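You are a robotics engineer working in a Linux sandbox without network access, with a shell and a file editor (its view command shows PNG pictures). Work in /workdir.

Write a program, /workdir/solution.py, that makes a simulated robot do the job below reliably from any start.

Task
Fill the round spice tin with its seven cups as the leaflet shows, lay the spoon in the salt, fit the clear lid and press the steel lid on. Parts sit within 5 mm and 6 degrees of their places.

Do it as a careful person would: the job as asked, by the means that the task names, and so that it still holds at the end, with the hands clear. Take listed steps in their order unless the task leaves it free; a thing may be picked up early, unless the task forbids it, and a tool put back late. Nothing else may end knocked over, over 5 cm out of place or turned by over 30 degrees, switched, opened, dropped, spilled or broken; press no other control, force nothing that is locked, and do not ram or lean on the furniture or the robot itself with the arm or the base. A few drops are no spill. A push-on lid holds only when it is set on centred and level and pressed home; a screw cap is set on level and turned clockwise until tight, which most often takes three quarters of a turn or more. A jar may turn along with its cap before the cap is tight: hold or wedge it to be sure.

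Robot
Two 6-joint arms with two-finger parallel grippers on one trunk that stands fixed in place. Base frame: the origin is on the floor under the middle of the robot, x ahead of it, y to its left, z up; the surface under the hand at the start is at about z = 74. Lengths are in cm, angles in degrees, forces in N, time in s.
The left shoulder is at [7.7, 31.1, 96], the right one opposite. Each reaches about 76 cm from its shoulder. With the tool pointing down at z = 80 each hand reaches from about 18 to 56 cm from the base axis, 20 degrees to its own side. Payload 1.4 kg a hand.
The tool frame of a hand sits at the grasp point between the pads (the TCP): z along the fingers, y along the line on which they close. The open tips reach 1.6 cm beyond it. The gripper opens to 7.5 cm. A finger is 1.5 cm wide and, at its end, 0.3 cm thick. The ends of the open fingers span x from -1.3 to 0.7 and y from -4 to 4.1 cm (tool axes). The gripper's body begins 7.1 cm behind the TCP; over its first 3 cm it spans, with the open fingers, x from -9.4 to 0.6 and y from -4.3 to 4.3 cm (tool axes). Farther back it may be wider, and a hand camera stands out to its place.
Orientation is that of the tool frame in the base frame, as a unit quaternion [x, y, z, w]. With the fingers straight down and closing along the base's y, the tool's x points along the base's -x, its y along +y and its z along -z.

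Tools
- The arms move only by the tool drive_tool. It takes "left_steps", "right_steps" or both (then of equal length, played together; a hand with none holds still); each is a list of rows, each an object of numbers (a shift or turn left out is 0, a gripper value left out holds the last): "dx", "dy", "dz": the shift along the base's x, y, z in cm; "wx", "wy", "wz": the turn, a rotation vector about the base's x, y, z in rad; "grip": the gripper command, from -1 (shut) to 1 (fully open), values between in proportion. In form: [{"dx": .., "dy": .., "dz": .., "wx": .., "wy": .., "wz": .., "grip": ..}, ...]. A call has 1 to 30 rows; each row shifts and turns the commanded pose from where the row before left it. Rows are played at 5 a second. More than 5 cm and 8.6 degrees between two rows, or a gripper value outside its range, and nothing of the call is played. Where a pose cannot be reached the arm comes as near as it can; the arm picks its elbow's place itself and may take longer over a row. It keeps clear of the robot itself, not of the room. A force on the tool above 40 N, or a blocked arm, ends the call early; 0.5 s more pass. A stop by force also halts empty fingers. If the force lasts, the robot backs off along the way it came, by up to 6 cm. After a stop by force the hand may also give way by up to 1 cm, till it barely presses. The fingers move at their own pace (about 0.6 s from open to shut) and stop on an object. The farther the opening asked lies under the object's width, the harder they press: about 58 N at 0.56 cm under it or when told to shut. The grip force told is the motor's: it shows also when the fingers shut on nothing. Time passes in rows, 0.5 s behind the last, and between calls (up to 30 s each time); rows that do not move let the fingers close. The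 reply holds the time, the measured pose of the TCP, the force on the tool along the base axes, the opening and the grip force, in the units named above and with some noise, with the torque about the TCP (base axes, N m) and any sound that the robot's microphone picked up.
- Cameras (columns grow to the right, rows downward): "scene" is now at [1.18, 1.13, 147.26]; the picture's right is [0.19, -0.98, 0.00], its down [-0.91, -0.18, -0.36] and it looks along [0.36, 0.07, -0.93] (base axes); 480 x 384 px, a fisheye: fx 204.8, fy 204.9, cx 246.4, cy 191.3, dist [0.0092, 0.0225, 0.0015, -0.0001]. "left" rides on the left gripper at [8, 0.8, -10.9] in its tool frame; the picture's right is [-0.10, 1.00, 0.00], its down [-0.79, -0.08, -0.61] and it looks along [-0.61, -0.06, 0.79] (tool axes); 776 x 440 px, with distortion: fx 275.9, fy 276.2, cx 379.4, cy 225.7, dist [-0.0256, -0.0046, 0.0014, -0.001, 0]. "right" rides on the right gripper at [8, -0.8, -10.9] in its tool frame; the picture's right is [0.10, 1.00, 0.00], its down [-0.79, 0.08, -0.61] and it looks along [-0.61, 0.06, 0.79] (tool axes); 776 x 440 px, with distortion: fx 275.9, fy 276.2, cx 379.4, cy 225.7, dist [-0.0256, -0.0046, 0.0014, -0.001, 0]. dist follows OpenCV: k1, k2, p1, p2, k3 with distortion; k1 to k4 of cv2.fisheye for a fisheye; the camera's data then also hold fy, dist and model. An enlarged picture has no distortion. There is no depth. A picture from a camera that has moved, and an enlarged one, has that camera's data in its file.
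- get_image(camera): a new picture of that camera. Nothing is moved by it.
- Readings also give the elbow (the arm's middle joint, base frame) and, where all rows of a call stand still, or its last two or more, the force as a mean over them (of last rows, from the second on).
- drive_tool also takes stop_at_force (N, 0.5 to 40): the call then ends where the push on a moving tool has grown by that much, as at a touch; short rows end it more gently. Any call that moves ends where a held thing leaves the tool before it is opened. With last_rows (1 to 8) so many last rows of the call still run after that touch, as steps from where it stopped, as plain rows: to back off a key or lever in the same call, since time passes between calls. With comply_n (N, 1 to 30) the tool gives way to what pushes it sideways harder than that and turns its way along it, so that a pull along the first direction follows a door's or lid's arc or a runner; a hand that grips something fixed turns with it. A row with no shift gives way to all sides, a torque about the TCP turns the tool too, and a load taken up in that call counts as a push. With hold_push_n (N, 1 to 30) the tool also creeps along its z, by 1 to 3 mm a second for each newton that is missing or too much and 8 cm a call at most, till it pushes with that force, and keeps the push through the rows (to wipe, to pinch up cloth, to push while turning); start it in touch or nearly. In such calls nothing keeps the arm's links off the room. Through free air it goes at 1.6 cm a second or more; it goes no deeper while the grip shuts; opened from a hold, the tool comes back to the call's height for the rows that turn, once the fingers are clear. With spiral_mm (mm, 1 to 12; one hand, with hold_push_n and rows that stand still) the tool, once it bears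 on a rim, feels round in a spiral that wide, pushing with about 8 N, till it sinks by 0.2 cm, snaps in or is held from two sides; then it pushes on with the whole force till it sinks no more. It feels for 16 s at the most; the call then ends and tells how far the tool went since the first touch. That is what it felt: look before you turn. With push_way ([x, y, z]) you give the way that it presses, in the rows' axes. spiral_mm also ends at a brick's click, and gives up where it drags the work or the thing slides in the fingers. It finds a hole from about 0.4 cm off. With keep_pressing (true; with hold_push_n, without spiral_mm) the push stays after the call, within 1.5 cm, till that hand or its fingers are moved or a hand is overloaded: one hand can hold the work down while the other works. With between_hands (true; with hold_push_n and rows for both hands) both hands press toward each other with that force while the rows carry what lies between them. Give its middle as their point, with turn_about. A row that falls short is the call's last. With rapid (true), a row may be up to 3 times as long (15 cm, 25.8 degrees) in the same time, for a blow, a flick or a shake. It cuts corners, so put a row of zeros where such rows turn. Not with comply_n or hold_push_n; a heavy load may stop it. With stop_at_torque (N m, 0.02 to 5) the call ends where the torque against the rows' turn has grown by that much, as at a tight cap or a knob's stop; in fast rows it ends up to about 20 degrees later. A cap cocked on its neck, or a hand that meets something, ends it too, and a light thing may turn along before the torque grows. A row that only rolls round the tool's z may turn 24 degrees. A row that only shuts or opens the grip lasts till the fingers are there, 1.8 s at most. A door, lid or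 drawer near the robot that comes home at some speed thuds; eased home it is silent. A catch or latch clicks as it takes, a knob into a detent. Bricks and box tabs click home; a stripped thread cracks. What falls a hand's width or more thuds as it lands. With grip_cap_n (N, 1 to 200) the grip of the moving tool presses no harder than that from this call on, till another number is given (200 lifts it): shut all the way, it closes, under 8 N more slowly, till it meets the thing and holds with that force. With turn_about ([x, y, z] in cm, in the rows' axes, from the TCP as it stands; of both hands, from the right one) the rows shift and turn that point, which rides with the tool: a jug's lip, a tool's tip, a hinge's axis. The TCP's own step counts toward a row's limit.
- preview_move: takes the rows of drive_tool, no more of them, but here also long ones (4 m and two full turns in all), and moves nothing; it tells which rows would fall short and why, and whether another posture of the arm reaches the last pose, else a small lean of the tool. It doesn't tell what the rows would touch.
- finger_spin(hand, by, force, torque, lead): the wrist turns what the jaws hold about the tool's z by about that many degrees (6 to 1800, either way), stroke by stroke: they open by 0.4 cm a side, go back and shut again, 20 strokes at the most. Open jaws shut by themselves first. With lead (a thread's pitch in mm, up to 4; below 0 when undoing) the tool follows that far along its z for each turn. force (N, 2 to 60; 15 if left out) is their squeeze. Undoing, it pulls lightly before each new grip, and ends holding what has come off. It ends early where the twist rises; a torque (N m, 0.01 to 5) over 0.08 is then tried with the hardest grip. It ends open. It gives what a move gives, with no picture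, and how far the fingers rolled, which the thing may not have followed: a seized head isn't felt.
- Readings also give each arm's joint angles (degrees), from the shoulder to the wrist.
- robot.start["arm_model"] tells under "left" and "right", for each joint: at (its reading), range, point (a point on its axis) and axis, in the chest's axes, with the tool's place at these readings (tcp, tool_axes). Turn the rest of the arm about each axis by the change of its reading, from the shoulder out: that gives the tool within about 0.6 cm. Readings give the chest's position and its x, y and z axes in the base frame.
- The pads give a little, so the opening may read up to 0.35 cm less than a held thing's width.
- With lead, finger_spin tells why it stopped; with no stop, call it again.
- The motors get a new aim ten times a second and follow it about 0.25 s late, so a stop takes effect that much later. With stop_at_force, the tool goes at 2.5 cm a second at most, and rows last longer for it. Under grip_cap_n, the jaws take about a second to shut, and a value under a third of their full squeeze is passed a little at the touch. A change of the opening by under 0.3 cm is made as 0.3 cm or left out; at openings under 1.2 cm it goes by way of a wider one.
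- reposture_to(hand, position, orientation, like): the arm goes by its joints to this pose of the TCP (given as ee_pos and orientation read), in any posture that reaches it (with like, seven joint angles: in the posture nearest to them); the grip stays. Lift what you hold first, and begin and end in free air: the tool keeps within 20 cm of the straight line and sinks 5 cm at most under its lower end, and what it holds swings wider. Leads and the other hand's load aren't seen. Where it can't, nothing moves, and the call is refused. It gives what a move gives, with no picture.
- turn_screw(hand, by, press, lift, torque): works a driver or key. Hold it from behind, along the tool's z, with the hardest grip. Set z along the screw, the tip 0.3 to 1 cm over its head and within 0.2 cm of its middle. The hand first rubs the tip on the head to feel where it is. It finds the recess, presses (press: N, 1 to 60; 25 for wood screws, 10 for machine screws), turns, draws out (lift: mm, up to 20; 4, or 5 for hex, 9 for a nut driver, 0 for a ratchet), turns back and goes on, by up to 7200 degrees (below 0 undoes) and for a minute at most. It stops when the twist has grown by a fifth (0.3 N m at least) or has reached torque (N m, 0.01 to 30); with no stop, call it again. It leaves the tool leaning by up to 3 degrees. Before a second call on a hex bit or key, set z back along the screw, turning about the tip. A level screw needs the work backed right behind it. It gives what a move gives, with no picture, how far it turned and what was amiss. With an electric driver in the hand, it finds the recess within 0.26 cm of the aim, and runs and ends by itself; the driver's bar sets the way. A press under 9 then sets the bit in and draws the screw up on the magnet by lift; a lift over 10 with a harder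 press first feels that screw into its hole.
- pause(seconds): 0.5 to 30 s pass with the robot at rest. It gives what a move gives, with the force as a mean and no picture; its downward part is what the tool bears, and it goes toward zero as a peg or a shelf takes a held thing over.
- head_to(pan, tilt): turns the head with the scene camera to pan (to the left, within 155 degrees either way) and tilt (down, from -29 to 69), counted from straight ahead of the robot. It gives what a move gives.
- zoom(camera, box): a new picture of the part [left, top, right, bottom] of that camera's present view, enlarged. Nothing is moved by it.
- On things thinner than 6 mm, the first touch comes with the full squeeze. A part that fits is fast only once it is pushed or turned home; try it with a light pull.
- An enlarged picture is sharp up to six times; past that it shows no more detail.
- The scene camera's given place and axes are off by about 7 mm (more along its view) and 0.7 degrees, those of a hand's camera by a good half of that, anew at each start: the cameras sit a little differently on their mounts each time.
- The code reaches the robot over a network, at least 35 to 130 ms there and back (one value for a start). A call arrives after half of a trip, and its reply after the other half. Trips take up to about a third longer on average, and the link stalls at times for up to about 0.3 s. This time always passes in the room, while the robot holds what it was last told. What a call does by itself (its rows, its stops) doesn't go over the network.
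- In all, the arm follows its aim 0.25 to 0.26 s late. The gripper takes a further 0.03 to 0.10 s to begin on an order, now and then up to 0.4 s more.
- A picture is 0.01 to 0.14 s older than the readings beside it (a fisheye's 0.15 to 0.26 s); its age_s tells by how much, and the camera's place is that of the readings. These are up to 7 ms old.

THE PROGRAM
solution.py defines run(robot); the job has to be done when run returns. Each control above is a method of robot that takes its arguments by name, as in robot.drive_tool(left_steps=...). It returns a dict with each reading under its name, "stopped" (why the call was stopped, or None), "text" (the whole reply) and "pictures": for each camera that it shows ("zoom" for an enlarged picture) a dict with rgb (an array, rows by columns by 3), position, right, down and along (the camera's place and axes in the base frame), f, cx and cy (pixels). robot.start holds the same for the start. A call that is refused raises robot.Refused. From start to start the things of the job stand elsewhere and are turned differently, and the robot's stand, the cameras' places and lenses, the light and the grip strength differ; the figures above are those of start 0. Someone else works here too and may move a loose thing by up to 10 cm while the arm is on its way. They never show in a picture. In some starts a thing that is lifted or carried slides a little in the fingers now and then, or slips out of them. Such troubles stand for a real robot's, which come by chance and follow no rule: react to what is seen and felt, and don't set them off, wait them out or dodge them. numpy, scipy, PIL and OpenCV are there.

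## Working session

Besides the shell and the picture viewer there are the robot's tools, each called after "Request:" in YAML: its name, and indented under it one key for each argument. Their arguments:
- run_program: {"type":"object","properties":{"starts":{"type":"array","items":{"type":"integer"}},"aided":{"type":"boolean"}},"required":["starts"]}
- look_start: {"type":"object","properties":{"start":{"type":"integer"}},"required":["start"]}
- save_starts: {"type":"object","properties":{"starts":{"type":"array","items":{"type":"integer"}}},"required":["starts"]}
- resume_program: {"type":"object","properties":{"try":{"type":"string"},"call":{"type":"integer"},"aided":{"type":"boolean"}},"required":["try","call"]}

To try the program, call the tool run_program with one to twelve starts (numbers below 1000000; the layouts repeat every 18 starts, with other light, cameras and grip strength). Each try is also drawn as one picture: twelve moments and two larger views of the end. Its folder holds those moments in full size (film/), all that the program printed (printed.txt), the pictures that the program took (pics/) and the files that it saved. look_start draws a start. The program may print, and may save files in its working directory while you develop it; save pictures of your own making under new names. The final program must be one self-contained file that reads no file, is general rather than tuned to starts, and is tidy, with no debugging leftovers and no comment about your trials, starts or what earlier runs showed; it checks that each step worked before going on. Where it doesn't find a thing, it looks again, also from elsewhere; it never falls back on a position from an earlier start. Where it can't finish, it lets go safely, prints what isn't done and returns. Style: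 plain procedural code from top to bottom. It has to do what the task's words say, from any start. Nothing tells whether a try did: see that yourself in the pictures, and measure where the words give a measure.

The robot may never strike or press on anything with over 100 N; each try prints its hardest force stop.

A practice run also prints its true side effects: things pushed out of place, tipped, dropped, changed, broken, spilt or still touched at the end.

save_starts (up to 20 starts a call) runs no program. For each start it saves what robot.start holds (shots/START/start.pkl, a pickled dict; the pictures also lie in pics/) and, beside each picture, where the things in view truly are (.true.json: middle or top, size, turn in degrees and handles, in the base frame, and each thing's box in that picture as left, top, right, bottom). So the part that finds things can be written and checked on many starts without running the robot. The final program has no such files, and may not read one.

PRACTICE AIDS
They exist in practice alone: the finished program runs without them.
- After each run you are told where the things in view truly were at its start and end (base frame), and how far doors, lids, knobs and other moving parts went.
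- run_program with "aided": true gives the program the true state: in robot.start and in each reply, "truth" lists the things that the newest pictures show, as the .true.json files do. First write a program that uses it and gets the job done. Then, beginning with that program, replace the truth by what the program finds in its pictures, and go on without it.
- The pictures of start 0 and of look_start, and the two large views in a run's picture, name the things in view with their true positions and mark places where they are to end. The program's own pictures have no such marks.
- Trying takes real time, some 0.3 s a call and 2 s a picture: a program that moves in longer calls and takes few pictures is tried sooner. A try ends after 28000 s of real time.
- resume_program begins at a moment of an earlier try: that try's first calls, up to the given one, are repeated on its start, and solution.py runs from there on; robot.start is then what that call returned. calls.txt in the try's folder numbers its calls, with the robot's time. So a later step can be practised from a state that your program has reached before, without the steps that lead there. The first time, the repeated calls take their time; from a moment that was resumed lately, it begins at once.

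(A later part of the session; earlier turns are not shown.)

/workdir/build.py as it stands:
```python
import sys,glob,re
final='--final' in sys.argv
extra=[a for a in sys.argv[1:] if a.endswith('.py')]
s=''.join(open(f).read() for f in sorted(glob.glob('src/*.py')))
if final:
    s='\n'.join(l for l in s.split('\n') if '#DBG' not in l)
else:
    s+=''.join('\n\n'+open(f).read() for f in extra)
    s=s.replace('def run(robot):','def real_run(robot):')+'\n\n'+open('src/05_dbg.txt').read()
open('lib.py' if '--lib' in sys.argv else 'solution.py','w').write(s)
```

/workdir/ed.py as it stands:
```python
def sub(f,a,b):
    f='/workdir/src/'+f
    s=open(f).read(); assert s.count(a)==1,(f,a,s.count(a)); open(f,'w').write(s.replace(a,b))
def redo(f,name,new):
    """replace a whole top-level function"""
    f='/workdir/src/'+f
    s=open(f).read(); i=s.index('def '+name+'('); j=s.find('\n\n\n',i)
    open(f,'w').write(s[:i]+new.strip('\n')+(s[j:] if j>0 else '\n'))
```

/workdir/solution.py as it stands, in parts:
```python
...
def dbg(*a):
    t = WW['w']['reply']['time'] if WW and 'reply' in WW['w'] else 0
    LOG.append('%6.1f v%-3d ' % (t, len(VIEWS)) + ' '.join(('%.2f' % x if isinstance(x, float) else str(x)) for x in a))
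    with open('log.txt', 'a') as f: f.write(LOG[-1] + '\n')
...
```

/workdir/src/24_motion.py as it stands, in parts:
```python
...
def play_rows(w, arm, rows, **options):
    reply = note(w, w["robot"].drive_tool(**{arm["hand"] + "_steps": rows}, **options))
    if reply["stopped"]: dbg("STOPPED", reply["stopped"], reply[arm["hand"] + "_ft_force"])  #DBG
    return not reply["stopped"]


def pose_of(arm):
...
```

```bash
cd /workdir && cat src/40_plan.py src/50_handle.py src/60_cups.py
```

```text
# ---------------------------------------------------------------- choosing a grip
# A hold is a thing as it lies in a hand's tool axes. A station is a place where a thing is taken or
# set down: its "centre", the "turns" that it may have there and the fingers' "spare" opening.
# A station in or on the tin also has the thing's final "place".

def new_hold(kind, hand, width, pitch, point, yaw=0, at=ZERO, odd=0):
    """The hold with this point of the tool at a point of the thing, and the tool so pitched and turned.
    odd: how much room, in cm, it must gain to be worth choosing."""
    rot = tool_turn(yaw, pitch).T
    return dict(new_thing(kind, point - rot @ at, rot), hand=hand, width=width, pivot=at,
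                odd=odd + ((pitch - 15) / 80) ** 2)


def new_station(centre, turns, spare):
    return {"centre": centre, "turns": np.reshape(turns, (-1, 3, 3)), "spare": spare}


def grip_point(pitch, inset, depth):
    """The point, in tool axes, that lies depth above the fingers' ends and inset from their straight edge."""
    return np.array([EDGE_X - inset, 0, END_Z]) + depth * UP @ tool_turn(0, pitch)


def tool_pose(hold, centre, rot):
    """The tool's pose that has a held thing at this pose."""
    tool = rot @ hold["rot"].T
    return centre - tool @ hold["centre"], tool


def any_heading(rot):
    return swing(UP, rot[:, 2]) @ np.array([spin(yaw) for yaw in range(-180, 180, 5)])


def finger_points(gap):
    """Points on the outer faces of both fingers."""
    return np.array([[x, side * (gap / 2 + finger_thickness(back)), END_Z - back]
                     for back in (0, 0.45, 0.9, 1.3, 1.8, 2.3, 2.7, 3.1, 3.6, 4.4, 5.5, 7) for side in (-1, 1)
                     for x in np.linspace(EDGE_X, EDGE_X - max(END_WIDTH + WIDENS * back, 1.5), 3 if back < 2 else 5)])


CAMERA_POINTS = [[x, y, z] for x in (7.3, 10.1) for y in (-2, 0, 2) for z in (-13.2, -11.8, -10.4)]
BODY_POINTS = np.array([[x, y, z] for x in (-9.4, -6, -3, 0.6) for y in (-4.3, 0, 4.3) for z in (-7.1, -10)]
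                       + CAMERA_POINTS)


def obstacles(w, at):
    """What the hand must miss near a place: (top's centre, inner radius, outer radius, margin).
    A wall round the place counts as thick, so that no finger can straddle it."""
    within = in_tin(w, at)
    things = [(w["tin"]["centre"], TIN_R - 0.18, TIN_R, 0.1 if within else 0.8)]
    things += [(cup["centre"] + CUP_R * size(level(cup["rot"][:, 2])) * UP, CUP_R - CUP_WALL, CUP_R,
                0 if within and in_tin(w, cup["centre"]) else 0.6) for cup in w["cups"].values()]
    return [(top, inner, outer + 1.5, margin) if apart(top, at) < outer else (top, -9, outer, margin)
            for top, inner, outer, margin in things if apart(top, at) < outer + 17]


def distance_to(beside, above):
    return np.where((beside > 0) & (above > 0), np.hypot(beside, above), np.maximum(beside, above)).min(1)


def ease(w, arm, pos, rot, hand, things):
    """How much room, in cm, each pose leaves to the things, the trunk and the ends of the arm's reach.
    The camera must also stay where the trunk doesn't block its view."""
    error = usual_offset(arm)
    reach = np.minimum(inverse(arm, pos - error, rot)[1], inverse(arm, pos - error + 5 * UP, rot)[1] + 3)
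    result, near = (reach - 8) / 30 - 9 * (reach < 1), reach >= 1
    points = np.float32(pos[near, None] + hand @ rot[near].transpose(0, 2, 1))
    height, ahead = points[..., 2] - TABLE_Z, points[..., 0] - error[0] - TRUNK_X
    rooms = [result[near], height[:, -len(BODY_POINTS):].min(1) - BOARD_H - 1, height.min(1) + 0.4,
             distance_to(beyond_board(w, points), height - BOARD_H) + 0.4,
             (distance_to(ahead, height - TRUNK_H) - 1.8) / 3, (ahead[:, -len(CAMERA_POINTS):].min(1) + 1.5) / 3]
    for top, inner, outer, margin in things:
        out = np.hypot(points[..., 0] - top[0], points[..., 1] - top[1])
        rooms.append(distance_to(np.maximum(out - outer, inner - out), points[..., 2] - top[2]) - margin)
    result[near] = np.min(rooms, 0)
    return result


def rate(w, holds, station):
    """The station, with the room that each hold leaves in each turn, and with each hold's best turn."""
    things, rooms, best = obstacles(w, station["centre"]), [], []
    for hold in holds:
        arm, hand = w[hold["hand"]], np.r_[finger_points(hold["width"] + station["spare"]), BODY_POINTS]
        pos, rot = tool_pose(hold, station["centre"], station["turns"])
        rooms.append(ease(w, arm, pos, rot, hand, things))
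        straight_wrist = rot[:, :, 1] @ np.cross(UP, unit(pos[0] - arm["shoulder"]))
        best.append(np.argmax(np.minimum(rooms[-1], 0.8) + straight_wrist / 50))
    rooms = np.array(rooms)
    return dict(station, rooms=rooms, room=np.minimum(rooms[range(len(holds)), best], 0.6), rots=station["turns"][best])


def free_stops(w, radius, height, spare):
    """Stations where a thing of this radius and height can stand clear of the others."""
    others = [(cup["centre"], CUP_R) for cup in w["cups"].values()] + [(w["tin"]["centre"], TIN_R)]
    if w["spoon"]:
        others.append((w["spoon"]["centre"], HANDLE_END))
    return [new_station(spot + height * UP, any_heading(np.eye(3)), spare) for spot in w["spots"]
            if all(apart(spot, centre) > radius + r + 1.8 for centre, r in others)]


def best_move(holds, start, end):
    """The hold that leaves most room at both of two rated stations, with those stations and that room."""
    room = np.minimum(start["room"], end["room"])
    k = np.argmax(room + 2 * np.minimum(room, 0) - [hold["odd"] for hold in holds])
    return {"hold": holds[k], "room": room[k],
            "start": dict(start, rot=start["rots"][k]), "end": dict(end, rot=end["rots"][k])}


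def plan_move(w, holds, start, end, stops):
    """The move from start to end or, if no one grip suits both, to the best stop on the way.
    Grips like one that has failed at this start count for less. A tight start is no reason for a tight end."""
    failed = [hold for hold, centre in w["failed"] if apart(centre, start["centre"]) < 1]
    start, end = rate(w, holds, start), rate(w, holds, end)
    start["room"] -= [0.4 * sum(hold["hand"] == bad["hand"] and size(hold["rot"] - bad["rot"]) < 0.3 for bad in failed)
                      for hold in holds]
    start["room"] -= min(start["room"].max(), 0)
    move = best_move(holds, start, end)
    room = move["room"] + 0.1
    if room < min(start["room"].max(), end["room"].max(), 0.3):
        for stop in sorted(stops, key=lambda stop: apart(stop["centre"], end["centre"])):
            stop = rate(w, holds, stop)
            if holds[0]["turns"][2]:
                legs = [np.minimum(stop["rooms"], other["room"][:, None]).max(0) for other in (start, end)]
                suits = sum(np.roll(np.minimum(*legs), k) for k in range(-4, 5))
                stop = rate(w, holds, dict(stop, turns=stop["turns"][[suits.argmax()]]))
            first = best_move(holds, start, stop)
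            least = np.sort([first["room"], best_move(holds, stop, end)["room"]]) @ [0.9, 0.1]
            if least > room:
                move, room = first, least + 0.03
    return move


# ---------------------------------------------------------------- taking and setting down

def pose_over(arm, station, height):
    return tool_pose(arm["hold"], station["centre"] + height * UP, station["rot"])


def too_far(arm, station):
    """Whether the stretched arm would fall clearly short of a station."""
    pos, rot = as_read(arm, *pose_over(arm, station, 0))
    dbg("   reach", size(forward(arm, inverse(arm, pos, rot)[0])[0] - pos), inverse(arm, pos, rot)[1])  #DBG
    return size(forward(arm, inverse(arm, pos, rot)[0])[0] - pos) > 0.6


def settle(w, arm, station, height, within, look):
    """Look and set the hand right till it is at this height over a station. Gives up where that does
    no good, as when the hand pushes the thing that it steers by."""
    for looks in range(4):
        if not look(height) or too_far(arm, station):
            return False
        off = off_by(arm, *pose_over(arm, station, height))
        dbg("stage", height, off, "est", held_thing(arm)["centre"])  #DBG
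        truth(w)  #DBG
        if off < 1.4 * within:
            break
        if looks and off > 0.35 + 2 * within or not go(w, arm, *pose_over(arm, station, height), within):
            return False
    return True


def approach(w, arm, station, stages, look):
    """Come down to a station in stages (height, accuracy), settling at each."""
    if too_far(arm, station):
        return False
    for height, within in stages:
        pos, rot = pose_over(arm, station, height)
        above = pos + UP * max(pose_of(arm)[0][2] - pos[2], 0)
        if not (go(w, arm, above, rot, 2 * within) and creep(w, arm, pos, rot, 0.7 + height / 5)
                and settle(w, arm, station, height, within, look)):
            return False
    return True


def locate_nearby(w, arm, thing):
    """Tie the hand's pose anew to a thing that it has come close to, as long as the camera looks down on it."""
    return camera_over(arm, thing) < 2.5 or locate(w, arm, thing, 0.8, 4) or locate(w, arm, thing, 2.0, 8)


def look_into_tin(w, arm, rot):
    """Bring the hand over the tin, where its camera sees the whole rim, and find the tin."""
    if not travel(w, arm, w["tin"]["centre"] - rot[:, 2] * 7.5 / -rot[2, 2], rot):
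        return False
    if not locate(w, arm, tin_and_cups(w, arm), 3.5, 8):
        return False
    arm["offsets"].append(arm["offset"])
    return True


def lies_inside(w, thing):
    return in_tin(w, thing["centre"]) and thing["centre"][2] < w["tin"]["centre"][2] - 0.5


def feel_ground(w, arm, thing):
    """A small thing's picture tells its distance poorly. Touch the ground beside it with the open
    fingers, and set the hand's pose right along the line of sight."""
    pos, rot = pose_of(arm)
    sight = unit(thing["centre"] - pos - rot @ arm["eye"])
    push_down(w, arm, 2, 16)
    pos, rot = pose_of(arm)
    tips = pos + finger_points(arm["gap"]) @ rot.T
    grounds = [TABLE_Z + BOARD_H * (beyond_board(w, tips) < edge) for edge in (-0.4, 0.4)]
    error = min(((tips[:, 2] - ground).min() for ground in grounds), key=abs)
    dbg("FELT", error, (sight * sight[2] + 0.1 * UP) / (sight[2] ** 2 + 0.1), w["reply"][arm["hand"] + "_ft_force"])  #DBG
    if abs(error) < 1.3:
        arm["offset"] = arm["offset"] - error * (sight * sight[2] + 0.1 * UP) / (sight[2] ** 2 + 0.1)
    rise(w, arm, 1.0, 0.5)


def reach_for(w, move, thing):
    """Bring the open fingers to either side of a thing. Tells whether they got there."""
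    station, arm, inside = move["start"], w[move["hold"]["hand"]], lies_inside(w, thing)
    arm["hold"] = move["hold"]
    pos, rot = pose_over(arm, station, 0)
    park(w, w[arm["other"]])
    if not (look_into_tin(w, arm, rot) if inside else travel(w, arm, pos + 7 * UP, rot)):
        return False
    if len(arm["fingers"]) < 4 and arm["gap"] > OPEN - 0.3:
        sight_fingers(w, arm)
    if not (inside or locate(w, arm, thing, 3.5, 9)):
        w["in vain"].append(thing["centre"])
        return False
    set_gap(w, arm, arm["hold"]["width"] + station["spare"])
    if not approach(w, arm, station, ((4.4, 0.1), (1.7, 0.1)) if inside else ((3.5, 0.3), (1.6, 0.12)),
                    lambda height: locate_nearby(w, arm, tin_and_cups(w, arm) if inside else thing)):
        return False
    if station.get("by_touch"):
        feel_ground(w, arm, thing)
        go(w, arm, pos + 0.6 * UP, rot, 0.08)
    arm["offsets"].append(arm["offset"])
    creep(w, arm, pos, rot)
    miss = (pos - pose_of(arm)[0]) @ rot
    arm["hold"] = dict(arm["hold"], centre=arm["hold"]["centre"] + miss * [1, 0, 1])
    return size(miss) < 0.6


def take(w, move, thing, force):
    """Grip a thing and lift it clear. Tells whether the hand holds it."""
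    arm, inside = w[move["hold"]["hand"]], lies_inside(w, thing)
    w["failed"].append((move["hold"], thing["centre"]))
    if not reach_for(w, move, thing):
        return False
    set_gap(w, arm, 0, force)
    arm.update(loaded=True, source=move["start"])
    truth(w)  #DBG
    if not (holding(arm) and rise(w, arm, 1.4) and rise(w, arm, 6 if inside else 3, 1.5)):
        return False
    truth(w)  #DBG
    w["failed"] = []
    if not inside:
        forget_sightings(arm)
    return sight_held(w, arm)


def let_go(w, arm, station):
    """Open the fingers and draw the hand straight up."""
    if arm["loaded"]:
        arm["loaded"] = False
        set_gap(w, arm, arm["hold"]["width"] + station["spare"])
    truth(w)  #DBG
    if arm["pos"][2] < HIGH - 4:
        rise(w, arm, 1.4)
        rise(w, arm, HIGH - 3.5 - arm["pos"][2], 1.5)
    truth(w)  #DBG


def set_in_tin(w, arm, station, stages, lead=ZERO):
    """Lower the held thing to just above its place in the tin, or as near as the fingers find room.
    It comes down from a point that lies lead beside the place. Tells whether it got there."""
    def look(height):
        return locate_nearby(w, arm, tin_and_cups(w, arm)) and (height < stages[-1][0] + 0.1 or sight_held(w, arm))

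    if not (look_into_tin(w, arm, pose_over(arm, station, 0)[1]) and sight_held(w, arm)):
        return False
    short, rated = max(((short, rate(w, [arm["hold"]], dict(station, centre=station["place"] + short * UP)))
                        for short in np.arange(0.15, 1.4, 0.1)),
                       key=lambda option: min(option[1]["room"][0], 0.25) - 0.1 * option[0])
    station = dict(station, centre=station["place"], rot=rated["rots"][0])
    dbg("room now", rated["room"][0], "short", short, bearing(station["rot"][:, 0]))  #DBG
    if rated["room"][0] < -0.3 or not approach(w, arm, dict(station, centre=station["place"] + lead), stages, look):
        return False
    pos, rot = pose_over(arm, station, short)
    if creep(w, arm, pos, rot, 0.5):
        settle(w, arm, station, short, 0.08, look)
    dbg("down", pose_of(arm)[0] - pos, "est", held_thing(arm)["centre"])  #DBG
    truth(w)  #DBG
    return pose_of(arm)[0][2] - pos[2] < 0.7


def set_on_ground(w, arm, station):
    """Stand the held thing at a free spot, feeling for the ground."""
    forget_sightings(arm)
    if travel(w, arm, *pose_over(arm, station, 2.2)) and holding(arm):
        push_down(w, arm, 2, 16)
    dbg("ground", pose_of(arm)[0] - pose_over(arm, station, 0)[0], w["reply"]["text"][:200].replace("\n", "|"))  #DBG
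    truth(w)  #DBG


def find_tin_again(w, arm):
    """Carry the load aside and look for the tin, which may have been moved. Tells how far it went."""
    before, side = w["tin"]["centre"], np.sign(arm["shoulder"][1])
    inside = [cup for cup in w["cups"].values() if in_tin(w, cup["centre"])]
    aside, rot = before + [-8, 30 * side, 10], pose_of(arm)[1]
    rise(w, arm, max(HIGH - 2 - arm["pos"][2], 0.1))
    travel(w, arm, aside, spin(bearing(aside - arm["shoulder"]) - yaw_of(rot)) @ rot)
    survey(w)
    for cup in inside:
        cup["centre"] = cup["centre"] + w["tin"]["centre"] - before
    dbg("TIN AGAIN", w["tin"]["centre"] - before)  #DBG
    return w["tin"]["centre"] - before


def deliver(w, move, stops, put, *how):
    """Set the held thing down where the move ends; if that fails twice, on a free spot. Then let go."""
    arm, end = w[move["hold"]["hand"]], move["end"]
    for _ in range(2 * ("place" in end)):
        if put(w, arm, end, *how) or not holding(arm):
            return let_go(w, arm, end)
        shift = find_tin_again(w, arm)
        end = dict(end, centre=end["centre"] + shift, place=end["place"] + shift)
    if "place" in end:
        dbg("FALLBACK")  #DBG
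        end = max((rate(w, [arm["hold"]], stop) for stop in stops or [move["start"]]),
                  key=lambda stop: stop["room"][0] + apart(stop["centre"], w["tin"]["centre"]) / 50)
        end["rot"] = end["rots"][0]
    set_on_ground(w, arm, end)
    let_go(w, arm, end)


# ---------------------------------------------------------------- the cups

CUP_HOLDS = [new_hold("cup", hand, 2 * CUP_R, pitch, grip_point(pitch, inset, 0.9))
             for hand in HANDS for pitch in range(0, 65, 5) for inset in (0.25, 0.6, 0.95)]
SLIDE_HOLDS = [new_hold("cup", hand, SPREAD, pitch, grip_point(pitch, 0.8 - pitch / 57, 0.7))
               for hand in HANDS for pitch in range(10, 60, 5)]


def place_of(w, name):
    """Where the middle of a cup's rim belongs."""
    middle = w["tin"]["centre"] - (TIN_H - TIN_FLOOR - CUP_H) * UP
    return middle + RING_R * heading(RING[name]) if name in RING else middle


def roomiest_near(w, place):
    """The place, shifted a little away from a cup that stands too near it."""
    options = place + np.array([[x, y, 0] for x in np.linspace(-0.2, 0.2, 21) for y in np.linspace(-0.2, 0.2, 21)])
    gaps = [TIN_R - TIN_WALL - CUP_R - np.linalg.norm(level(options - w["tin"]["centre"]), axis=1)]
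    gaps += [np.linalg.norm(level(options - cup["centre"]), axis=1) - 2 * CUP_R for cup in w["cups"].values()]
    return options[np.argmax(np.minimum(np.min(gaps, 0), 0.25) - 0.5 * np.linalg.norm(options - place, axis=1))]


def cup_station(w, centre, rot=np.eye(3)):
    return new_station(centre, any_heading(rot), 0.45 if in_tin(w, centre) else OPEN - 2 * CUP_R)


def move_cup(w, name):
    """Take a cup to its place, or to a spot from which another grip can take it there."""
    cup = w["cups"].pop(name)
    place, stops = roomiest_near(w, place_of(w, name)), free_stops(w, CUP_R, CUP_H, 2)
    end = dict(cup_station(w, place + 0.3 * UP), place=place)
    if rate(w, CUP_HOLDS, end)["room"].max() < 0.18:
        end["centre"] = place + 1.1 * UP
    move = plan_move(w, CUP_HOLDS, cup_station(w, cup["centre"], cup["rot"]), end, stops)
    show_move(w, name + " cup", move)  #DBG
    w["cups"][name] = cup
    taken = take(w, move, cup, 20)
    del w["cups"][name]
    if taken:
        deliver(w, move, stops, set_in_tin, ((7.4, 0.15), (4.7, 0.1), (1.7, 0.1)))
    else:
        let_go(w, w[move["hold"]["hand"]], move["start"])


def slide_cup(w, name):
    """Slide a cup in the tin the last few millimetres, with the fingertips spread just inside its rim
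    and, if the spoon lies in it, to either side of that."""
    cup, turns = w["cups"].pop(name), any_heading(np.eye(3))
    if w["spoon"] and apart(w["spoon"]["centre"], cup["centre"]) < CUP_R:
        turns = turns[np.abs(turns[:, :, 0] @ w["spoon"]["rot"][:, 0]) > 0.92]
    start = rate(w, SLIDE_HOLDS, new_station(cup["centre"], turns, 0))
    move = best_move(SLIDE_HOLDS, dict(start, spare=-1.0), dict(start, centre=place_of(w, name)))
    show_move(w, name + " cup", move)  #DBG
    arm, w["cups"][name] = w[move["hold"]["hand"]], cup
    w["slides"][name] += 1
    reached = reach_for(w, move, cup)
    del w["cups"][name]
    if reached:
        set_gap(w, arm, SPREAD)
        truth(w)  #DBG
        settle(w, arm, move["end"], 0, 0.06, lambda height: locate_nearby(w, arm, tin_and_cups(w, arm)))
        set_gap(w, arm, SPREAD - 1.0)
    let_go(w, arm, start)


def stands_within(w, name, distance):
    cup = w["cups"][name]
    return tilt_of(cup) < 6 and apart(cup["centre"], place_of(w, name)) < distance


def first_astray(w):
    """The first cup that isn't in its place; one that is barely so is worth two slides."""
    dbg("SURVEY", w["tin"]["centre"], "%.2f" % w["tin"]["cover"], *["%s %s %.2f" % (n[:3], (c["centre"] - place_of(w, n))[:2], c.get("cover", 0)) for n, c in w["cups"].items() if in_tin(w, c["centre"])])  #DBG
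    return next((name for name in CUPS if not stands_within(w, name, 0.27 if w["slides"][name] < 2 else 0.45)), None)


def fill_tin(w):
    """Put the cups in, in the leaflet's order, looking over all of them after each move."""
    moves = dict.fromkeys(CUPS, 0)
    survey(w, lambda w, plan: find_cups(w, plan) and find_spoon(w, plan))
    while len(w["cups"]) == len(CUPS):
        name = first_astray(w)
        if not name:
            return True
        moves[name] += 1
        if moves[name] > 8:
            break
        if stands_within(w, name, 2.0):
            slide_cup(w, name)
        else:
            move_cup(w, name)
        survey(w, find_cups)
    return False
```

```bash
cd /workdir && cat src/70_spoon.py src/80_lids.py src/90_run.py
```

```text
# ---------------------------------------------------------------- the spoon

SPOON_MIDDLE = np.array([(HANDLE_END - BOWL_R) / 2, 0, 0])
# With the bowl behind the fingers a picture can't tell the spoon's distance, so its depth in them is kept.
BOWL_HIDDEN = {"slides": np.array([0.6, 0.15, 0.04, 0, 7, 0])}
SPOON_HOLDS = [new_hold("spoon", hand, 2 * HANDLE_HALF, pitch, np.array([0, 0, END_Z - depth]), yaw,
                        np.array([2.2, 0, 0]), odd=(0.5 - depth) * 1.2 + yaw / 2000) | sight
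               for hand in HANDS for yaw, sight in ((0, {}), (180, BOWL_HIDDEN))
               for pitch in range(-10, 50, 5) for depth in (0.5, 0.3)]
END_HOLDS = [new_hold("spoon", hand, BOWL_R + HANDLE_END, pitch, np.array([x, 0, END_Z - 0.5]), yaw, SPOON_MIDDLE)
             for hand in HANDS for yaw in (-90, 90) for pitch in range(-30, 50, 5) for x in (-0.1, 0.3)]
BOWL_HOLDS = [new_hold("spoon", hand, 2 * BOWL_R, pitch, np.array([0, 0, END_Z - 0.6]), yaw, odd=0.35)
              for hand in HANDS for yaw in (-150, -30, 0, 30, 150, 180) for pitch in range(-40, 50, 10)]


def spoon_place(w):
    """The station where the spoon lies in the middle of the salt."""
    place = w["cups"]["salt"]["centre"] - SALT_DEPTH * UP + SPOON_H * UP - spin(SPOON_BEARING) @ SPOON_MIDDLE
    return dict(new_station(place, spin(SPOON_BEARING), 0.7), place=place)


def come_to_rest(w, spoon):
    """The spoon, slid along the head camera's line of sight to where it rests on the table or the board.
    Away from the board's edge it lies flat."""
    eye, on_board = w["lens"]["scene"]["position"] - w["head_error"], beyond_board(w, outline_of(spoon)[:, 0]) < 0
    if tilt_of(spoon) < 16 and on_board.all() == on_board.any():
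        spoon = dict(spoon, rot=spin(bearing(spoon["rot"][:, 0])))
    for z in np.arange(TABLE_Z, TABLE_Z + 4, 0.05):
        centre = eye + (spoon["centre"] - eye) * (z - eye[2]) / (spoon["centre"][2] - eye[2])
        points = outline_of(dict(spoon, centre=centre))[:, 0]
        if (points[:, 2] > TABLE_Z + BOARD_H * (beyond_board(w, points) < -0.3) - 0.1).all():
            break
    return dict(spoon, centre=centre)


def spoon_viewpoints(w, spoon):
    """Up to four (arm, position, turn) from which a hand's camera sees the spoon, each from another side.
    Those that look along the handle come first."""
    looks, offs = [hold for hold in SPOON_HOLDS[::2] if 14 < angle(hold["rot"][2], -UP) < 41], np.arange(-80, 81, 20)
    station = new_station(spoon["centre"] + 5.5 * UP, [spin(bearing(spoon["rot"][:, 0]) + off) for off in offs], 6)
    rooms, chosen = rate(w, looks, station)["rooms"], []
    scores = np.minimum(rooms, 0.3) - np.abs(offs) / 150 - [[abs(look["rot"][0, 2] + 0.5) / 2] for look in looks]
    for k, j in zip(*np.unravel_index(np.argsort(-scores, axis=None), scores.shape)):
        pos, rot = tool_pose(looks[k], station["centre"], station["turns"][j])
        if rooms[k, j] > 0 and all(angle(rot[:, 1], other[:, 1]) > 35 for _, _, other in chosen):
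            chosen.append((w[looks[k]["hand"]], pos, rot))
    return chosen[:4]


def study_spoon(w, spoon):
    """The spoon with its tilt, which only a hand's camera can tell; None if that doesn't find it."""
    yaw = bearing(spoon["rot"][:, 0])
    for arm, pos, rot in spoon_viewpoints(w, spoon):
        dbg("study", arm["hand"], wrap(yaw_of(rot) - yaw), angle(rot[:, 2], -UP))  #DBG
        park(w, w[arm["other"]])
        if not travel(w, arm, pos, rot):
            return None
        if len(arm["fingers"]) < 4:
            sight_fingers(w, arm)
        view = hand_view(w, arm, around(spoon, (3, 3, 2, 0, 0, 0)))
        bowls = [bowl for bowl in grey_patches(view, spoon["centre"], 8) if apart(bowl, spoon["centre"]) < 4]
        seen = fit_spoon(view, bowls[:2], (yaw - 12, yaw + 12), 1.8)
        if seen:
            spoon = come_to_rest(w, dict(seen, centre=spoon["centre"]))
            correct(arm, dict(seen, rot=spoon["rot"]), spoon)
            dbg("spoon", spoon["centre"] + spoon["rot"] @ (SPOON_MIDDLE - 0.45 * UP), "yaw", bearing(spoon["rot"][:, 0]), "pitch/roll", np.degrees(np.arcsin(spoon["rot"][2, :2])))  #DBG
            return spoon
    w["in vain"].append(spoon["centre"])
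    return None


def move_spoon(w):
    """Take the spoon to the salt, or first lay it where another grip can take it there."""
    spoon, w["spoon"] = w["spoon"], None
    inside = in_tin(w, spoon["centre"])
    spoon = spoon if inside else study_spoon(w, spoon)
    if not spoon:
        return
    stops = free_stops(w, HANDLE_END, SPOON_H, 1.6)
    start = dict(new_station(spoon["centre"], spoon["rot"], 0.9 if inside else 1.8), by_touch=not inside)
    awkward = bool(w["failed"]) or tilt_of(spoon) > 20 or rate(w, SPOON_HOLDS, start)["room"].max() < 0.15
    move = plan_move(w, SPOON_HOLDS + (END_HOLDS + BOWL_HOLDS) * int(awkward), start, spoon_place(w), stops)
    show_move(w, "little spice spoon", move)  #DBG
    if take(w, move, spoon, 15):
        deliver(w, move, stops, set_in_tin, ((4.8, 0.15), (2.4, 0.1)), -0.2 * heading(SPOON_BEARING))
    else:
        let_go(w, w[move["hold"]["hand"]], start)


def find_spoon_again(w, plan):
    """Find the spoon at its place; else in the salt, maybe caught on the rim by either end; else outside."""
    if not find_cups(w, plan):
        return False
    place, salt = spoon_place(w), w["cups"]["salt"]["centre"] + (SPOON_H - SALT_DEPTH) * UP
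    spoon = fit_thing(plan, new_thing("spoon", place["place"], place["turns"][0]), (0.6, 0.6, 0.1, 0, 0, 14))
    dbg("flat?", spoon["cover"], spoon["centre"] - place["place"], bearing(spoon["rot"][:, 0]))  #DBG
    if spoon["cover"] < 0.6 or not lies_right(spoon, w["cups"]["salt"]):
        guesses = [new_thing("spoon", salt + lift * UP - (SPOON_MIDDLE[0] - out) * heading(yaw),
                             spin(yaw) @ turn([0, pitch, 0]))
                   for yaw in range(0, 360, 30)
                   for pitch, lift, out in ((0, 0, 0), (-0.5, 0.2, 0.5), (0.45, 1.5, -0.9))]
        spoon = best_fit(plan, guesses, (0.6, 0.7, 0.1, 5, 6, 18), 0.68)
        dbg("in salt?", *([spoon["cover"], spoon["centre"] - place["place"], bearing(spoon["rot"][:, 0]), tilt_of(spoon)] if spoon else []))  #DBG
    w["spoon"] = spoon
    return bool(spoon) or find_spoon(w, plan)


def lies_right(spoon, under):
    """Whether the spoon lies level, turned as the leaflet shows, and centred on the thing under it."""
    middle = spoon["centre"] + spoon["rot"] @ SPOON_MIDDLE
    return (apart(middle, under["centre"]) < 0.4 and tilt_of(spoon) < 12
            and abs(wrap(bearing(spoon["rot"][:, 0]) - SPOON_BEARING)) < 5)


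def lay_spoon(w):
    """Lay the spoon in the salt, looking after each move, and slide back any cup that this has pushed."""
    for moves_left in range(10, -1, -1):
        if not survey(w, find_spoon_again):
            break
        astray = first_astray(w)
        if not astray and lies_right(w["spoon"], w["tin"]):
            return True
        if not moves_left:
            break
        if astray and lies_right(w["spoon"], w["cups"]["salt"]):
            slide_cup(w, astray)
        else:
            move_spoon(w)
    return False


# ---------------------------------------------------------------- the lids

def lid_place(w, kind):
    """The station where a lid rests in or on the tin."""
    place = w["tin"]["centre"] + LIDS[kind]["home"] * UP
    return dict(new_station(place, any_heading(np.eye(3)), 2), place=place)


def fit_at_any_depth(view, thing, reach, tilt, least):
    """The thing as the head camera shows it, sought at several depths along the line of sight."""
    heights = thing["centre"][2] + np.linspace(-reach, reach, int(4 * reach) + 1)
    best = best_fit(view, [slid_to(view, thing, z) for z in heights], (reach, reach, 0.3, tilt, tilt, 0), 0)
    if not best:
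        return None
    heights = best["centre"][2] + np.array([-0.5, 0, 0.5])
    return best_fit(view, [slid_to(view, best, z) for z in heights], (0.5, 0.5, 0.3, 2, 2, 0), least)


def locate_lid(w, arm, high):
    """Tie the hand's pose to the head camera's picture of the held lid, which hides the tin from the
    hand's camera; from high up, also see that the tin is still there. Tells whether all was seen."""
    lid, (reach, tilt) = held_thing(arm), (2, 9) if high else (0.5, 3)
    view = scene_view(w, np.r_[around(lid, (reach + 0.5,) * 3 + (0, 0, 0)), around(w["tin"], (1, 1, 1, 0, 0, 0))])
    seen = fit_at_any_depth(view, lid, reach, tilt, 0.55)
    tin = fit_thing(view, w["tin"], (1, 1, 0, 0, 0, 0))
    dbg("lid seen", seen and seen["cover"], "tin", tin["cover"], tin["centre"] - w["tin"]["centre"])  #DBG
    if not (holding(arm) and seen) or high and (tin["cover"] < 0.25 or apart(tin["centre"], w["tin"]["centre"]) > 0.3):
        return False
    correct(arm, dict(lid, rot=swing(UP, lid["rot"][:, 2])), dict(seen, rot=swing(UP, seen["rot"][:, 2])))
    return True


def press_home(w, arm):
    """Press on the held lid, step by step harder till it snaps or the tin slides, and ease off again.
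    The push leans toward the shoulder, since the soft arm bends outward under it."""
    start = arm["pos"]
    way = -unit(UP + 0.2 * unit(level(start - arm["shoulder"])))
    for force in (8, 12, 17, 23, 30):
        push_down(w, arm, force, 14, way)
        dbg("PRESS", force, w["reply"][arm["hand"] + "_ft_force"], held_thing(arm)["centre"] - w["tin"]["centre"])  #DBG
        if w["snapped"] and force > 8 or apart(arm["pos"], start) > 0.8:
            break
    push_down(w, arm, 2, 28, way)
    dbg("PRESS", 2, w["reply"][arm["hand"] + "_ft_force"], held_thing(arm)["centre"] - w["tin"]["centre"])  #DBG
    truth(w)  #DBG


def set_on_rim(w, arm, station):
    """Bring the held steel lid centred and level over the tin, lower it and press it home. If its skirt
    catches on the rim, that tells its height, and so how far it is off. Tells whether it went on."""
    rated = rate(w, [arm["hold"]], station)
    station = dict(station, rot=rated["rots"][0])
    if rated["room"][0] < -0.3 or not (travel(w, arm, *pose_over(arm, station, 6.5)) and sight_held(w, arm)):
        return False
    if not approach(w, arm, station, ((6.5, 0.4), (3.3, 0.08)), lambda height: locate_lid(w, arm, height > 5)):
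        return False
    for _ in range(4):
        go(w, arm, *pose_over(arm, station, 1.5), 0.08)
        truth(w)  #DBG
        creep(w, arm, *pose_over(arm, station, -0.1), 0.45)
        if not locate_lid(w, arm, False):
            break
        lid = held_thing(arm)
        highest = lid["centre"][2] - station["place"][2] + TIN_R * size(level(lid["rot"][:, 2]))
        dbg("lid down", lid["centre"] - station["place"], np.degrees(lid["rot"][:2, 2]), highest, w["reply"][arm["hand"] + "_ft_force"])  #DBG
        truth(w)  #DBG
        if w["snapped"] or highest < SKIRT_OVERLAP - 0.3:
            press_home(w, arm)
            return True
        sight = lid["centre"] - w["lens"]["scene"]["position"]
        arm["offset"] = arm["offset"] + (SKIRT_OVERLAP - highest) * sight / sight[2]
    return False


def lid_on_tin(w, kind):
    """The lid as the head camera shows it on the tin, or None."""
    for hand in HANDS:
        park(w, w[hand])
    lid = new_thing(kind, lid_place(w, kind)["place"])
    view = scene_view(w, around(lid, (4, 4, 3, 0, 0, 0)))
    lid = (best_fit(view, [lid], (0.6, 0.6, 0.3, 2, 2, 0), 0.6)
           or fit_at_any_depth(view, dict(lid, centre=lid["centre"] + UP), 2.5, 12, 0.5))
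    dbg("ON TIN", *([lid["cover"], lid["centre"] - lid_place(w, kind)["place"], tilt_of(lid), has_knob(view, lid, kind)] if lid else []))  #DBG
    return lid if lid and has_knob(view, lid, kind) else None


def lid_holds(kind):
    return [new_hold(kind, hand, KNOB_WIDTH, pitch, grip_point(pitch, 0.7, 1.1), at=LIDS[kind]["knob"] * UP,
                     odd=pitch / 200) for hand in HANDS for pitch in range(0, 45, 5)]


def move_lid(w, kind, lid, put, *how):
    """Take a lid by its knob and put it on the tin."""
    start = new_station(lid["centre"], any_heading(lid["rot"]), 3)
    move = plan_move(w, lid_holds(kind), start, lid_place(w, kind), [])
    show_move(w, {"clear lid": "clear inner lid", "steel lid": "spice tin lid"}[kind], move)  #DBG
    if take(w, move, lid, 45):
        deliver(w, move, [], put, *how)
    else:
        let_go(w, w[move["hold"]["hand"]], start)


def fit_clear_lid(w):
    """Put the clear lid in, till it is seen to lie level on the cups."""
    lid = None
    for _ in range(5):
        if not lid and not survey(w, find_lid, "clear lid"):
            break
        move_lid(w, "clear lid", lid or w["clear lid"], set_in_tin, ((6.5, 0.2), (3.3, 0.1)))
        lid = lid_on_tin(w, "clear lid")
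        if lid and size(lid["centre"] - lid_place(w, "clear lid")["place"]) < 0.85 and tilt_of(lid) < 2:
            return True
    return False


def fit_steel_lid(w):
    """Put the steel lid on, till it is heard to snap home and seen to lie level."""
    lid, w["snapped"] = None, False
    for _ in range(5):
        if not lid and not survey(w, find_lid, "steel lid"):
            break
        move_lid(w, "steel lid", lid or w["steel lid"], set_on_rim)
        lid = lid_on_tin(w, "steel lid")
        if w["snapped"]:
            return bool(lid) and tilt_of(lid) < 2.5
    return False


# ---------------------------------------------------------------- the job

def truth(w):  #DBG
    T = {t["name"]: t for t in w["reply"].get("truth", [])}  #DBG
    w.setdefault("T", {}).update(T)  #DBG
    if w.get("now") in T and "round spice tin" in w["T"]:  #DBG
        t, tin = T[w["now"]], w["T"]["round spice tin"]  #DBG
        dbg("   truth", np.array(t["centre"]) - tin["centre"] + w["tin"]["centre"] + ({"little spice spoon": 0.45, "clear inner lid": -0.65, "spice tin lid": -0.25}.get(w["now"], 2) - 3.4) * UP - (1.15 * heading(t["yaw"]) if "spoon" in w["now"] else 0), t["tilt"], t["yaw"], "tin", tin["centre"])  #DBG
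def show_move(w, name, move):  #DBG
    w["now"], h = name, move["hold"]  #DBG
    dbg("====", name, h["hand"], "pitch %.0f yaw %.0f w %.1f" % (np.degrees(np.arcsin(-h["rot"][0, 2])), yaw_of(h["rot"].T), h["width"]), h["centre"], "room %.2f" % move["room"], move["start"]["centre"], "%.0f" % bearing(move["start"]["rot"][:, 0]), "->", move["end"]["centre"], "%.0f" % bearing(move["end"]["rot"][:, 0]), "TIN" if in_tin(w, move["end"]["centre"]) else "STOP")  #DBG
def new_world(robot):
    """All that the program knows: both arms, the cameras and the things as last seen."""
    w = {"robot": robot, "lens": dict(robot.start["pictures"]), "head": None, "cups": {}, "spoon": None,
         "failed": [], "in vain": [], "slides": dict.fromkeys(CUPS, 0), "snapped": False}
    WW["w"] = w  #DBG
    for hand in HANDS:
        w[hand] = read_arm(robot.start["arm_model"][hand], np.array(robot.start["chest position"]))
    note(w, robot.start)
    for hand, other in zip(HANDS, HANDS[::-1]):
        arm, picture = w[hand], w["lens"][hand]
        eye = (picture["position"] - arm["pos"]) @ arm["rot"]
        arm.update(hand=hand, other=other, parked=False, loaded=False,
                   offset=ZERO, tilt=np.eye(3), offsets=[ZERO], slack=np.zeros(6),
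                   fingers=[], eye=eye, eye_as_read=eye, axes=camera_axes(picture) @ arm["rot"])
    return w


def clear_hands(w):
    """Set down what a hand still holds where it took it from, and take both hands out of the way."""
    for hand in HANDS:
        arm = w[hand]
        if arm["loaded"]:
            set_on_ground(w, arm, arm["source"])
            let_go(w, arm, arm["source"])
        park(w, arm)


def run(robot):
    """Do the steps in their order, each only once the one before is seen to have worked."""
    w = new_world(robot)
    steps = {"the cups in the tin": fill_tin, "the spoon in the salt": lay_spoon,
             "the clear lid fitted": fit_clear_lid, "the steel lid pressed on": fit_steel_lid}
    undone = list(steps)
    try:
        for name, step in steps.items():
            if not step(w):
                break
            undone.remove(name)
    except robot.Refused as refusal:
        print("The robot refused a call:", refusal)
    clear_hands(w)
    print("Not done: " + ", ".join(undone) if undone else "Done.")
```

```bash
cd /workdir && python3 - <<'E'
from ed import *
sub('24_motion.py','''    if reply["stopped"]: dbg("STOPPED", reply["stopped"], reply[arm["hand"] + "_ft_force"])  #DBG
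''','''    if reply["stopped"]:
        print("A move was cut short:", reply["stopped"])
        dbg("STOPPED", reply["stopped"], reply[arm["hand"] + "_ft_force"])  #DBG
''')
E
python3 build.py && grep -n "cut short" solution.py; python3 -c "print([(s, s%18) for s in (90037,90043,90047,90049,90055,90059,90061,90067,90023)])"
```

```text
489:        print("A move was cut short:", reply["stopped"])
[(90037, 1), (90043, 7), (90047, 11), (90049, 13), (90055, 1), (90059, 5), (90061, 7), (90067, 13), (90023, 5)]
```

Request:
run_program:
  starts: [90037,90023,90043,90049,90055,90059]

```text
start 90037: the program ran to its end; ended at 1274 s after 962 calls; force stops 0; side effects: none; picture: runs/047_start90037/film.png
truly, at the start (base frame, cm): round spice tin middle [49.1, -12.8, 77.4], turned -84.0 degrees; salt cup middle [34.3, 18.3, 76.5], turned -48.0 degrees; turmeric cup middle [47.7, 31.9, 76.5], turned 2.0 degrees; chilli cup middle [66.3, 16.6, 76.4], turned -93.0 degrees; fennel cup middle [59.0, 7.5, 76.8], turned -90.0 degrees; mustard cup middle [57.6, 28.3, 76.8], turned -31.0 degrees; coriander cup middle [50.7, 19.7, 76.8], turned 88.0 degrees; cumin cup middle [59.0, 16.5, 76.8], turned -90.0 degrees; little spice spoon middle [40.2, 5.7, 75.2], turned -105.0 degrees; clear inner lid middle [47.0, -58.9, 75.5], turned -140.0 degrees; spice tin lid middle [53.7, -33.9, 76.1], turned -179.0 degrees; grey drying mat middle [52.9, -44.2, 74.2], turned -92.0 degrees
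truly, at the end (base frame, cm): round spice tin middle [49.1, -12.8, 77.4], turned -84.0 degrees; salt cup middle [49.1, -12.8, 76.3], turned -88.0 degrees; turmeric cup middle [54.8, -12.9, 76.3], turned -61.0 degrees; chilli cup middle [52.1, -7.8, 76.3], turned -121.0 degrees; fennel cup middle [46.3, -7.8, 76.3], turned -157.0 degrees; mustard cup middle [43.4, -12.8, 76.3], turned -59.0 degrees; coriander cup middle [46.1, -17.7, 76.3], turned 136.0 degrees; cumin cup middle [51.8, -17.8, 76.3], turned 11.0 degrees; little spice spoon middle [49.3, -13.4, 77.7], turned -84.0 degrees; clear inner lid middle [47.0, -58.9, 75.5], turned -140.0 degrees; spice tin lid middle [53.7, -33.9, 76.1], turned -179.0 degrees
Not done: the spoon in the salt, the clear lid fitted, the steel lid pressed on

start 90023: the program ran to its end; ended at 1414 s after 1067 calls; force stops 0; side effects: none; picture: runs/047_start90023/film.png
truly, at the start (base frame, cm): round spice tin middle [51.3, -13.3, 77.4], turned -85.0 degrees; salt cup middle [39.3, 0.8, 76.5], turned 168.0 degrees; turmeric cup middle [38.3, 19.4, 76.8], turned 0.0 degrees; chilli cup middle [65.1, 26.8, 76.6], turned -36.0 degrees; fennel cup middle [59.0, 7.5, 76.8], turned -90.0 degrees; mustard cup middle [39.8, 29.1, 76.8], turned 52.0 degrees; coriander cup middle [49.7, 20.9, 76.8], turned 39.0 degrees; cumin cup middle [66.2, 16.0, 76.4], turned 127.0 degrees; little spice spoon middle [50.5, 9.7, 75.2], turned -30.0 degrees; clear inner lid middle [52.4, -57.7, 75.5], turned -178.0 degrees; spice tin lid middle [57.1, -37.8, 76.1], turned 81.0 degrees; grey drying mat middle [51.0, -45.4, 74.2], turned -99.0 degrees; square beech board middle [50.0, 16.5, 74.4], turned -90.0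 degrees
truly, at the end (base frame, cm): round spice tin middle [51.6, -13.1, 77.4], turned -85.0 degrees; salt cup middle [51.6, -13.3, 76.3], turned 147.0 degrees; turmeric cup middle [57.5, -13.3, 76.3], turned -65.0 degrees; chilli cup middle [54.5, -8.1, 76.3], turned -59.0 degrees; mustard cup middle [46.0, -13.2, 76.3], turned -7.0 degrees; little spice spoon middle [51.8, -13.4, 76.9], turned -91.0 degrees; clear inner lid middle [51.6, -13.1, 79.3], turned -53.0 degrees; spice tin lid middle [51.6, -13.1, 81.4], turned 114.0 degrees; grey drying mat middle [51.0, -45.4, 74.2], turned -99.0 degrees
A move was cut short: stopped in row 3 (right hand): the held thing left the tool; the commanded pose is now the measured one
Done.

start 90043: the program ran to its end; ended at 1437 s after 1119 calls; force stops 0; side effects: none; picture: runs/047_start90043/film.png
truly, at the start (base frame, cm): round spice tin middle [50.5, -23.7, 77.4], turned -90.0 degrees; salt cup middle [49.9, -0.6, 76.8], turned -90.0 degrees; turmeric cup middle [38.6, 10.6, 76.8], turned -172.0 degrees; chilli cup middle [70.3, 12.7, 76.0], turned -151.0 degrees; fennel cup middle [63.2, 1.5, 76.8], turned -180.0 degrees; mustard cup middle [38.2, 21.0, 76.8], turned -169.0 degrees; coriander cup middle [50.4, 12.9, 76.8], turned -56.0 degrees; cumin cup middle [58.9, 8.4, 76.8], turned -90.0 degrees; little spice spoon middle [43.1, -4.7, 75.2], turned -128.0 degrees; clear inner lid middle [41.9, -71.8, 75.5], turned 173.0 degrees; spice tin lid middle [53.1, -49.2, 76.1], turned 21.0 degrees
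truly, at the end (base frame, cm): round spice tin middle [50.6, -23.7, 77.4], turned -90.0 degrees; salt cup middle [50.6, -23.8, 76.3], turned -115.0 degrees; turmeric cup middle [56.5, -23.8, 76.3], turned 129.0 degrees; fennel cup middle [47.6, -18.7, 76.3], turned 84.0 degrees; mustard cup middle [44.9, -23.7, 76.3], turned -174.0 degrees; coriander cup middle [47.8, -28.6, 76.3], turned 16.0 degrees; cumin cup middle [53.4, -28.6, 76.3], turned -164.0 degrees; little spice spoon middle [50.6, -23.9, 76.9], turned -89.0 degrees; spice tin lid middle [50.6, -23.7, 81.4], turned 56.0 degrees; grey drying mat middle [52.5, -56.7, 74.2], turned -92.0 degrees
Done.

start 90049: the program ran to its end; ended at 1432 s after 1120 calls; force stops 0; side effects: none; picture: runs/047_start90049/film.png
truly, at the start (base frame, cm): round spice tin middle [53.5, -12.0, 77.4], turned -90.0 degrees; salt cup middle [57.2, 10.1, 76.8], turned -67.0 degrees; turmeric cup middle [45.0, 15.7, 76.8], turned -109.0 degrees; chilli cup middle [58.7, 21.1, 76.8], turned 94.0 degrees; fennel cup middle [66.6, 14.3, 76.3], turned -4.0 degrees; mustard cup middle [38.7, 24.7, 76.8], turned 64.0 degrees; coriander cup middle [49.5, 32.7, 76.4], turned 10.0 degrees; cumin cup middle [69.8, 24.5, 76.0], turned -133.0 degrees; little spice spoon middle [41.0, 2.3, 74.8], turned 41.0 degrees; clear inner lid middle [41.5, -59.7, 75.5], turned -74.0 degrees; spice tin lid middle [54.0, -32.4, 76.1], turned -91.0 degrees; grey drying mat middle [52.2, -43.2, 74.2], turned -92.0 degrees
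truly, at the end (base frame, cm): round spice tin middle [53.5, -12.0, 77.4], turned -90.0 degrees; salt cup middle [53.7, -12.0, 76.3], turned -107.0 degrees; turmeric cup middle [59.3, -12.1, 76.3], turned -176.0 degrees; mustard cup middle [47.9, -11.7, 76.3], turned -2.0 degrees; coriander cup middle [50.5, -16.6, 76.3], turned -22.0 degrees; little spice spoon middle [53.6, -11.9, 76.9], turned -91.0 degrees; spice tin lid middle [53.5, -12.0, 81.4], turned -66.0 degrees
Done.

start 90055: the program ran to its end; ended at 1450 s after 1122 calls; force stops 0; side effects: none; picture: runs/047_start90055/film.png
truly, at the start (base frame, cm): round spice tin middle [49.1, -12.8, 77.4], turned -84.0 degrees; salt cup middle [34.3, 18.3, 76.5], turned -48.0 degrees; turmeric cup middle [47.7, 31.9, 76.5], turned 2.0 degrees; chilli cup middle [66.3, 16.6, 76.4], turned -93.0 degrees; fennel cup middle [59.0, 7.5, 76.8], turned -90.0 degrees; mustard cup middle [57.6, 28.3, 76.8], turned -30.0 degrees; coriander cup middle [50.7, 19.7, 76.8], turned 88.0 degrees; cumin cup middle [59.0, 16.5, 76.8], turned -90.0 degrees; little spice spoon middle [40.2, 5.7, 75.2], turned -105.0 degrees; clear inner lid middle [47.0, -58.9, 75.5], turned -140.0 degrees; spice tin lid middle [53.8, -33.9, 76.1], turned -179.0 degrees; grey drying mat middle [52.9, -44.2, 74.2], turned -92.0 degrees
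truly, at the end (base frame, cm): round spice tin middle [49.1, -12.7, 77.4], turned -84.0 degrees; salt cup middle [49.3, -12.7, 76.3], turned -88.0 degrees; fennel cup middle [46.2, -7.8, 76.3], turned -176.0 degrees; coriander cup middle [46.4, -17.8, 76.3], turned 134.0 degrees; little spice spoon middle [49.2, -12.8, 76.9], turned -87.0 degrees; spice tin lid middle [49.1, -12.7, 81.4], turned -164.0 degrees
A move was cut short: stopped in row 4 (right hand): the held thing left the tool; the commanded pose is now the measured one
A move was cut short: stopped in row 3 (left hand): the held thing left the tool; the commanded pose is now the measured one
Done.

start 90059: the program ran to its end; ended at 1397 s after 1051 calls; force stops 0; side effects: none; picture: runs/047_start90059/film.png
truly, at the start (base frame, cm): round spice tin middle [51.3, -13.3, 77.4], turned -85.0 degrees; salt cup middle [39.3, 0.8, 76.5], turned 168.0 degrees; turmeric cup middle [38.3, 19.4, 76.8], turned 0.0 degrees; chilli cup middle [65.1, 26.8, 76.6], turned -36.0 degrees; fennel cup middle [59.0, 7.5, 76.8], turned -90.0 degrees; mustard cup middle [39.8, 29.1, 76.8], turned 52.0 degrees; coriander cup middle [49.7, 20.9, 76.8], turned 39.0 degrees; cumin cup middle [66.2, 16.0, 76.4], turned 127.0 degrees; little spice spoon middle [50.5, 9.7, 75.2], turned -30.0 degrees; clear inner lid middle [52.4, -57.7, 75.5], turned -178.0 degrees; spice tin lid middle [57.1, -37.8, 76.1], turned 81.0 degrees
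truly, at the end (base frame, cm): round spice tin middle [51.4, -13.2, 77.4], turned -85.0 degrees; salt cup middle [51.4, -13.3, 76.3], turned 143.0 degrees; turmeric cup middle [57.2, -13.3, 76.3], turned -64.0 degrees; chilli cup middle [54.3, -8.3, 76.3], turned -63.0 degrees; fennel cup middle [48.5, -8.4, 76.3], turned -45.0 degrees; mustard cup middle [45.8, -13.2, 76.3], turned -7.0 degrees; coriander cup middle [48.5, -18.2, 76.3], turned 60.0 degrees; little spice spoon middle [51.4, -13.4, 76.9], turned -89.0 degrees; clear inner lid middle [51.4, -13.3, 79.3], turned -106.0 degrees; spice tin lid middle [51.4, -13.2, 81.4], turned 111.0 degrees; grey drying mat middle [51.0, -45.4, 74.2], turned -99.0 degrees
Done.
```

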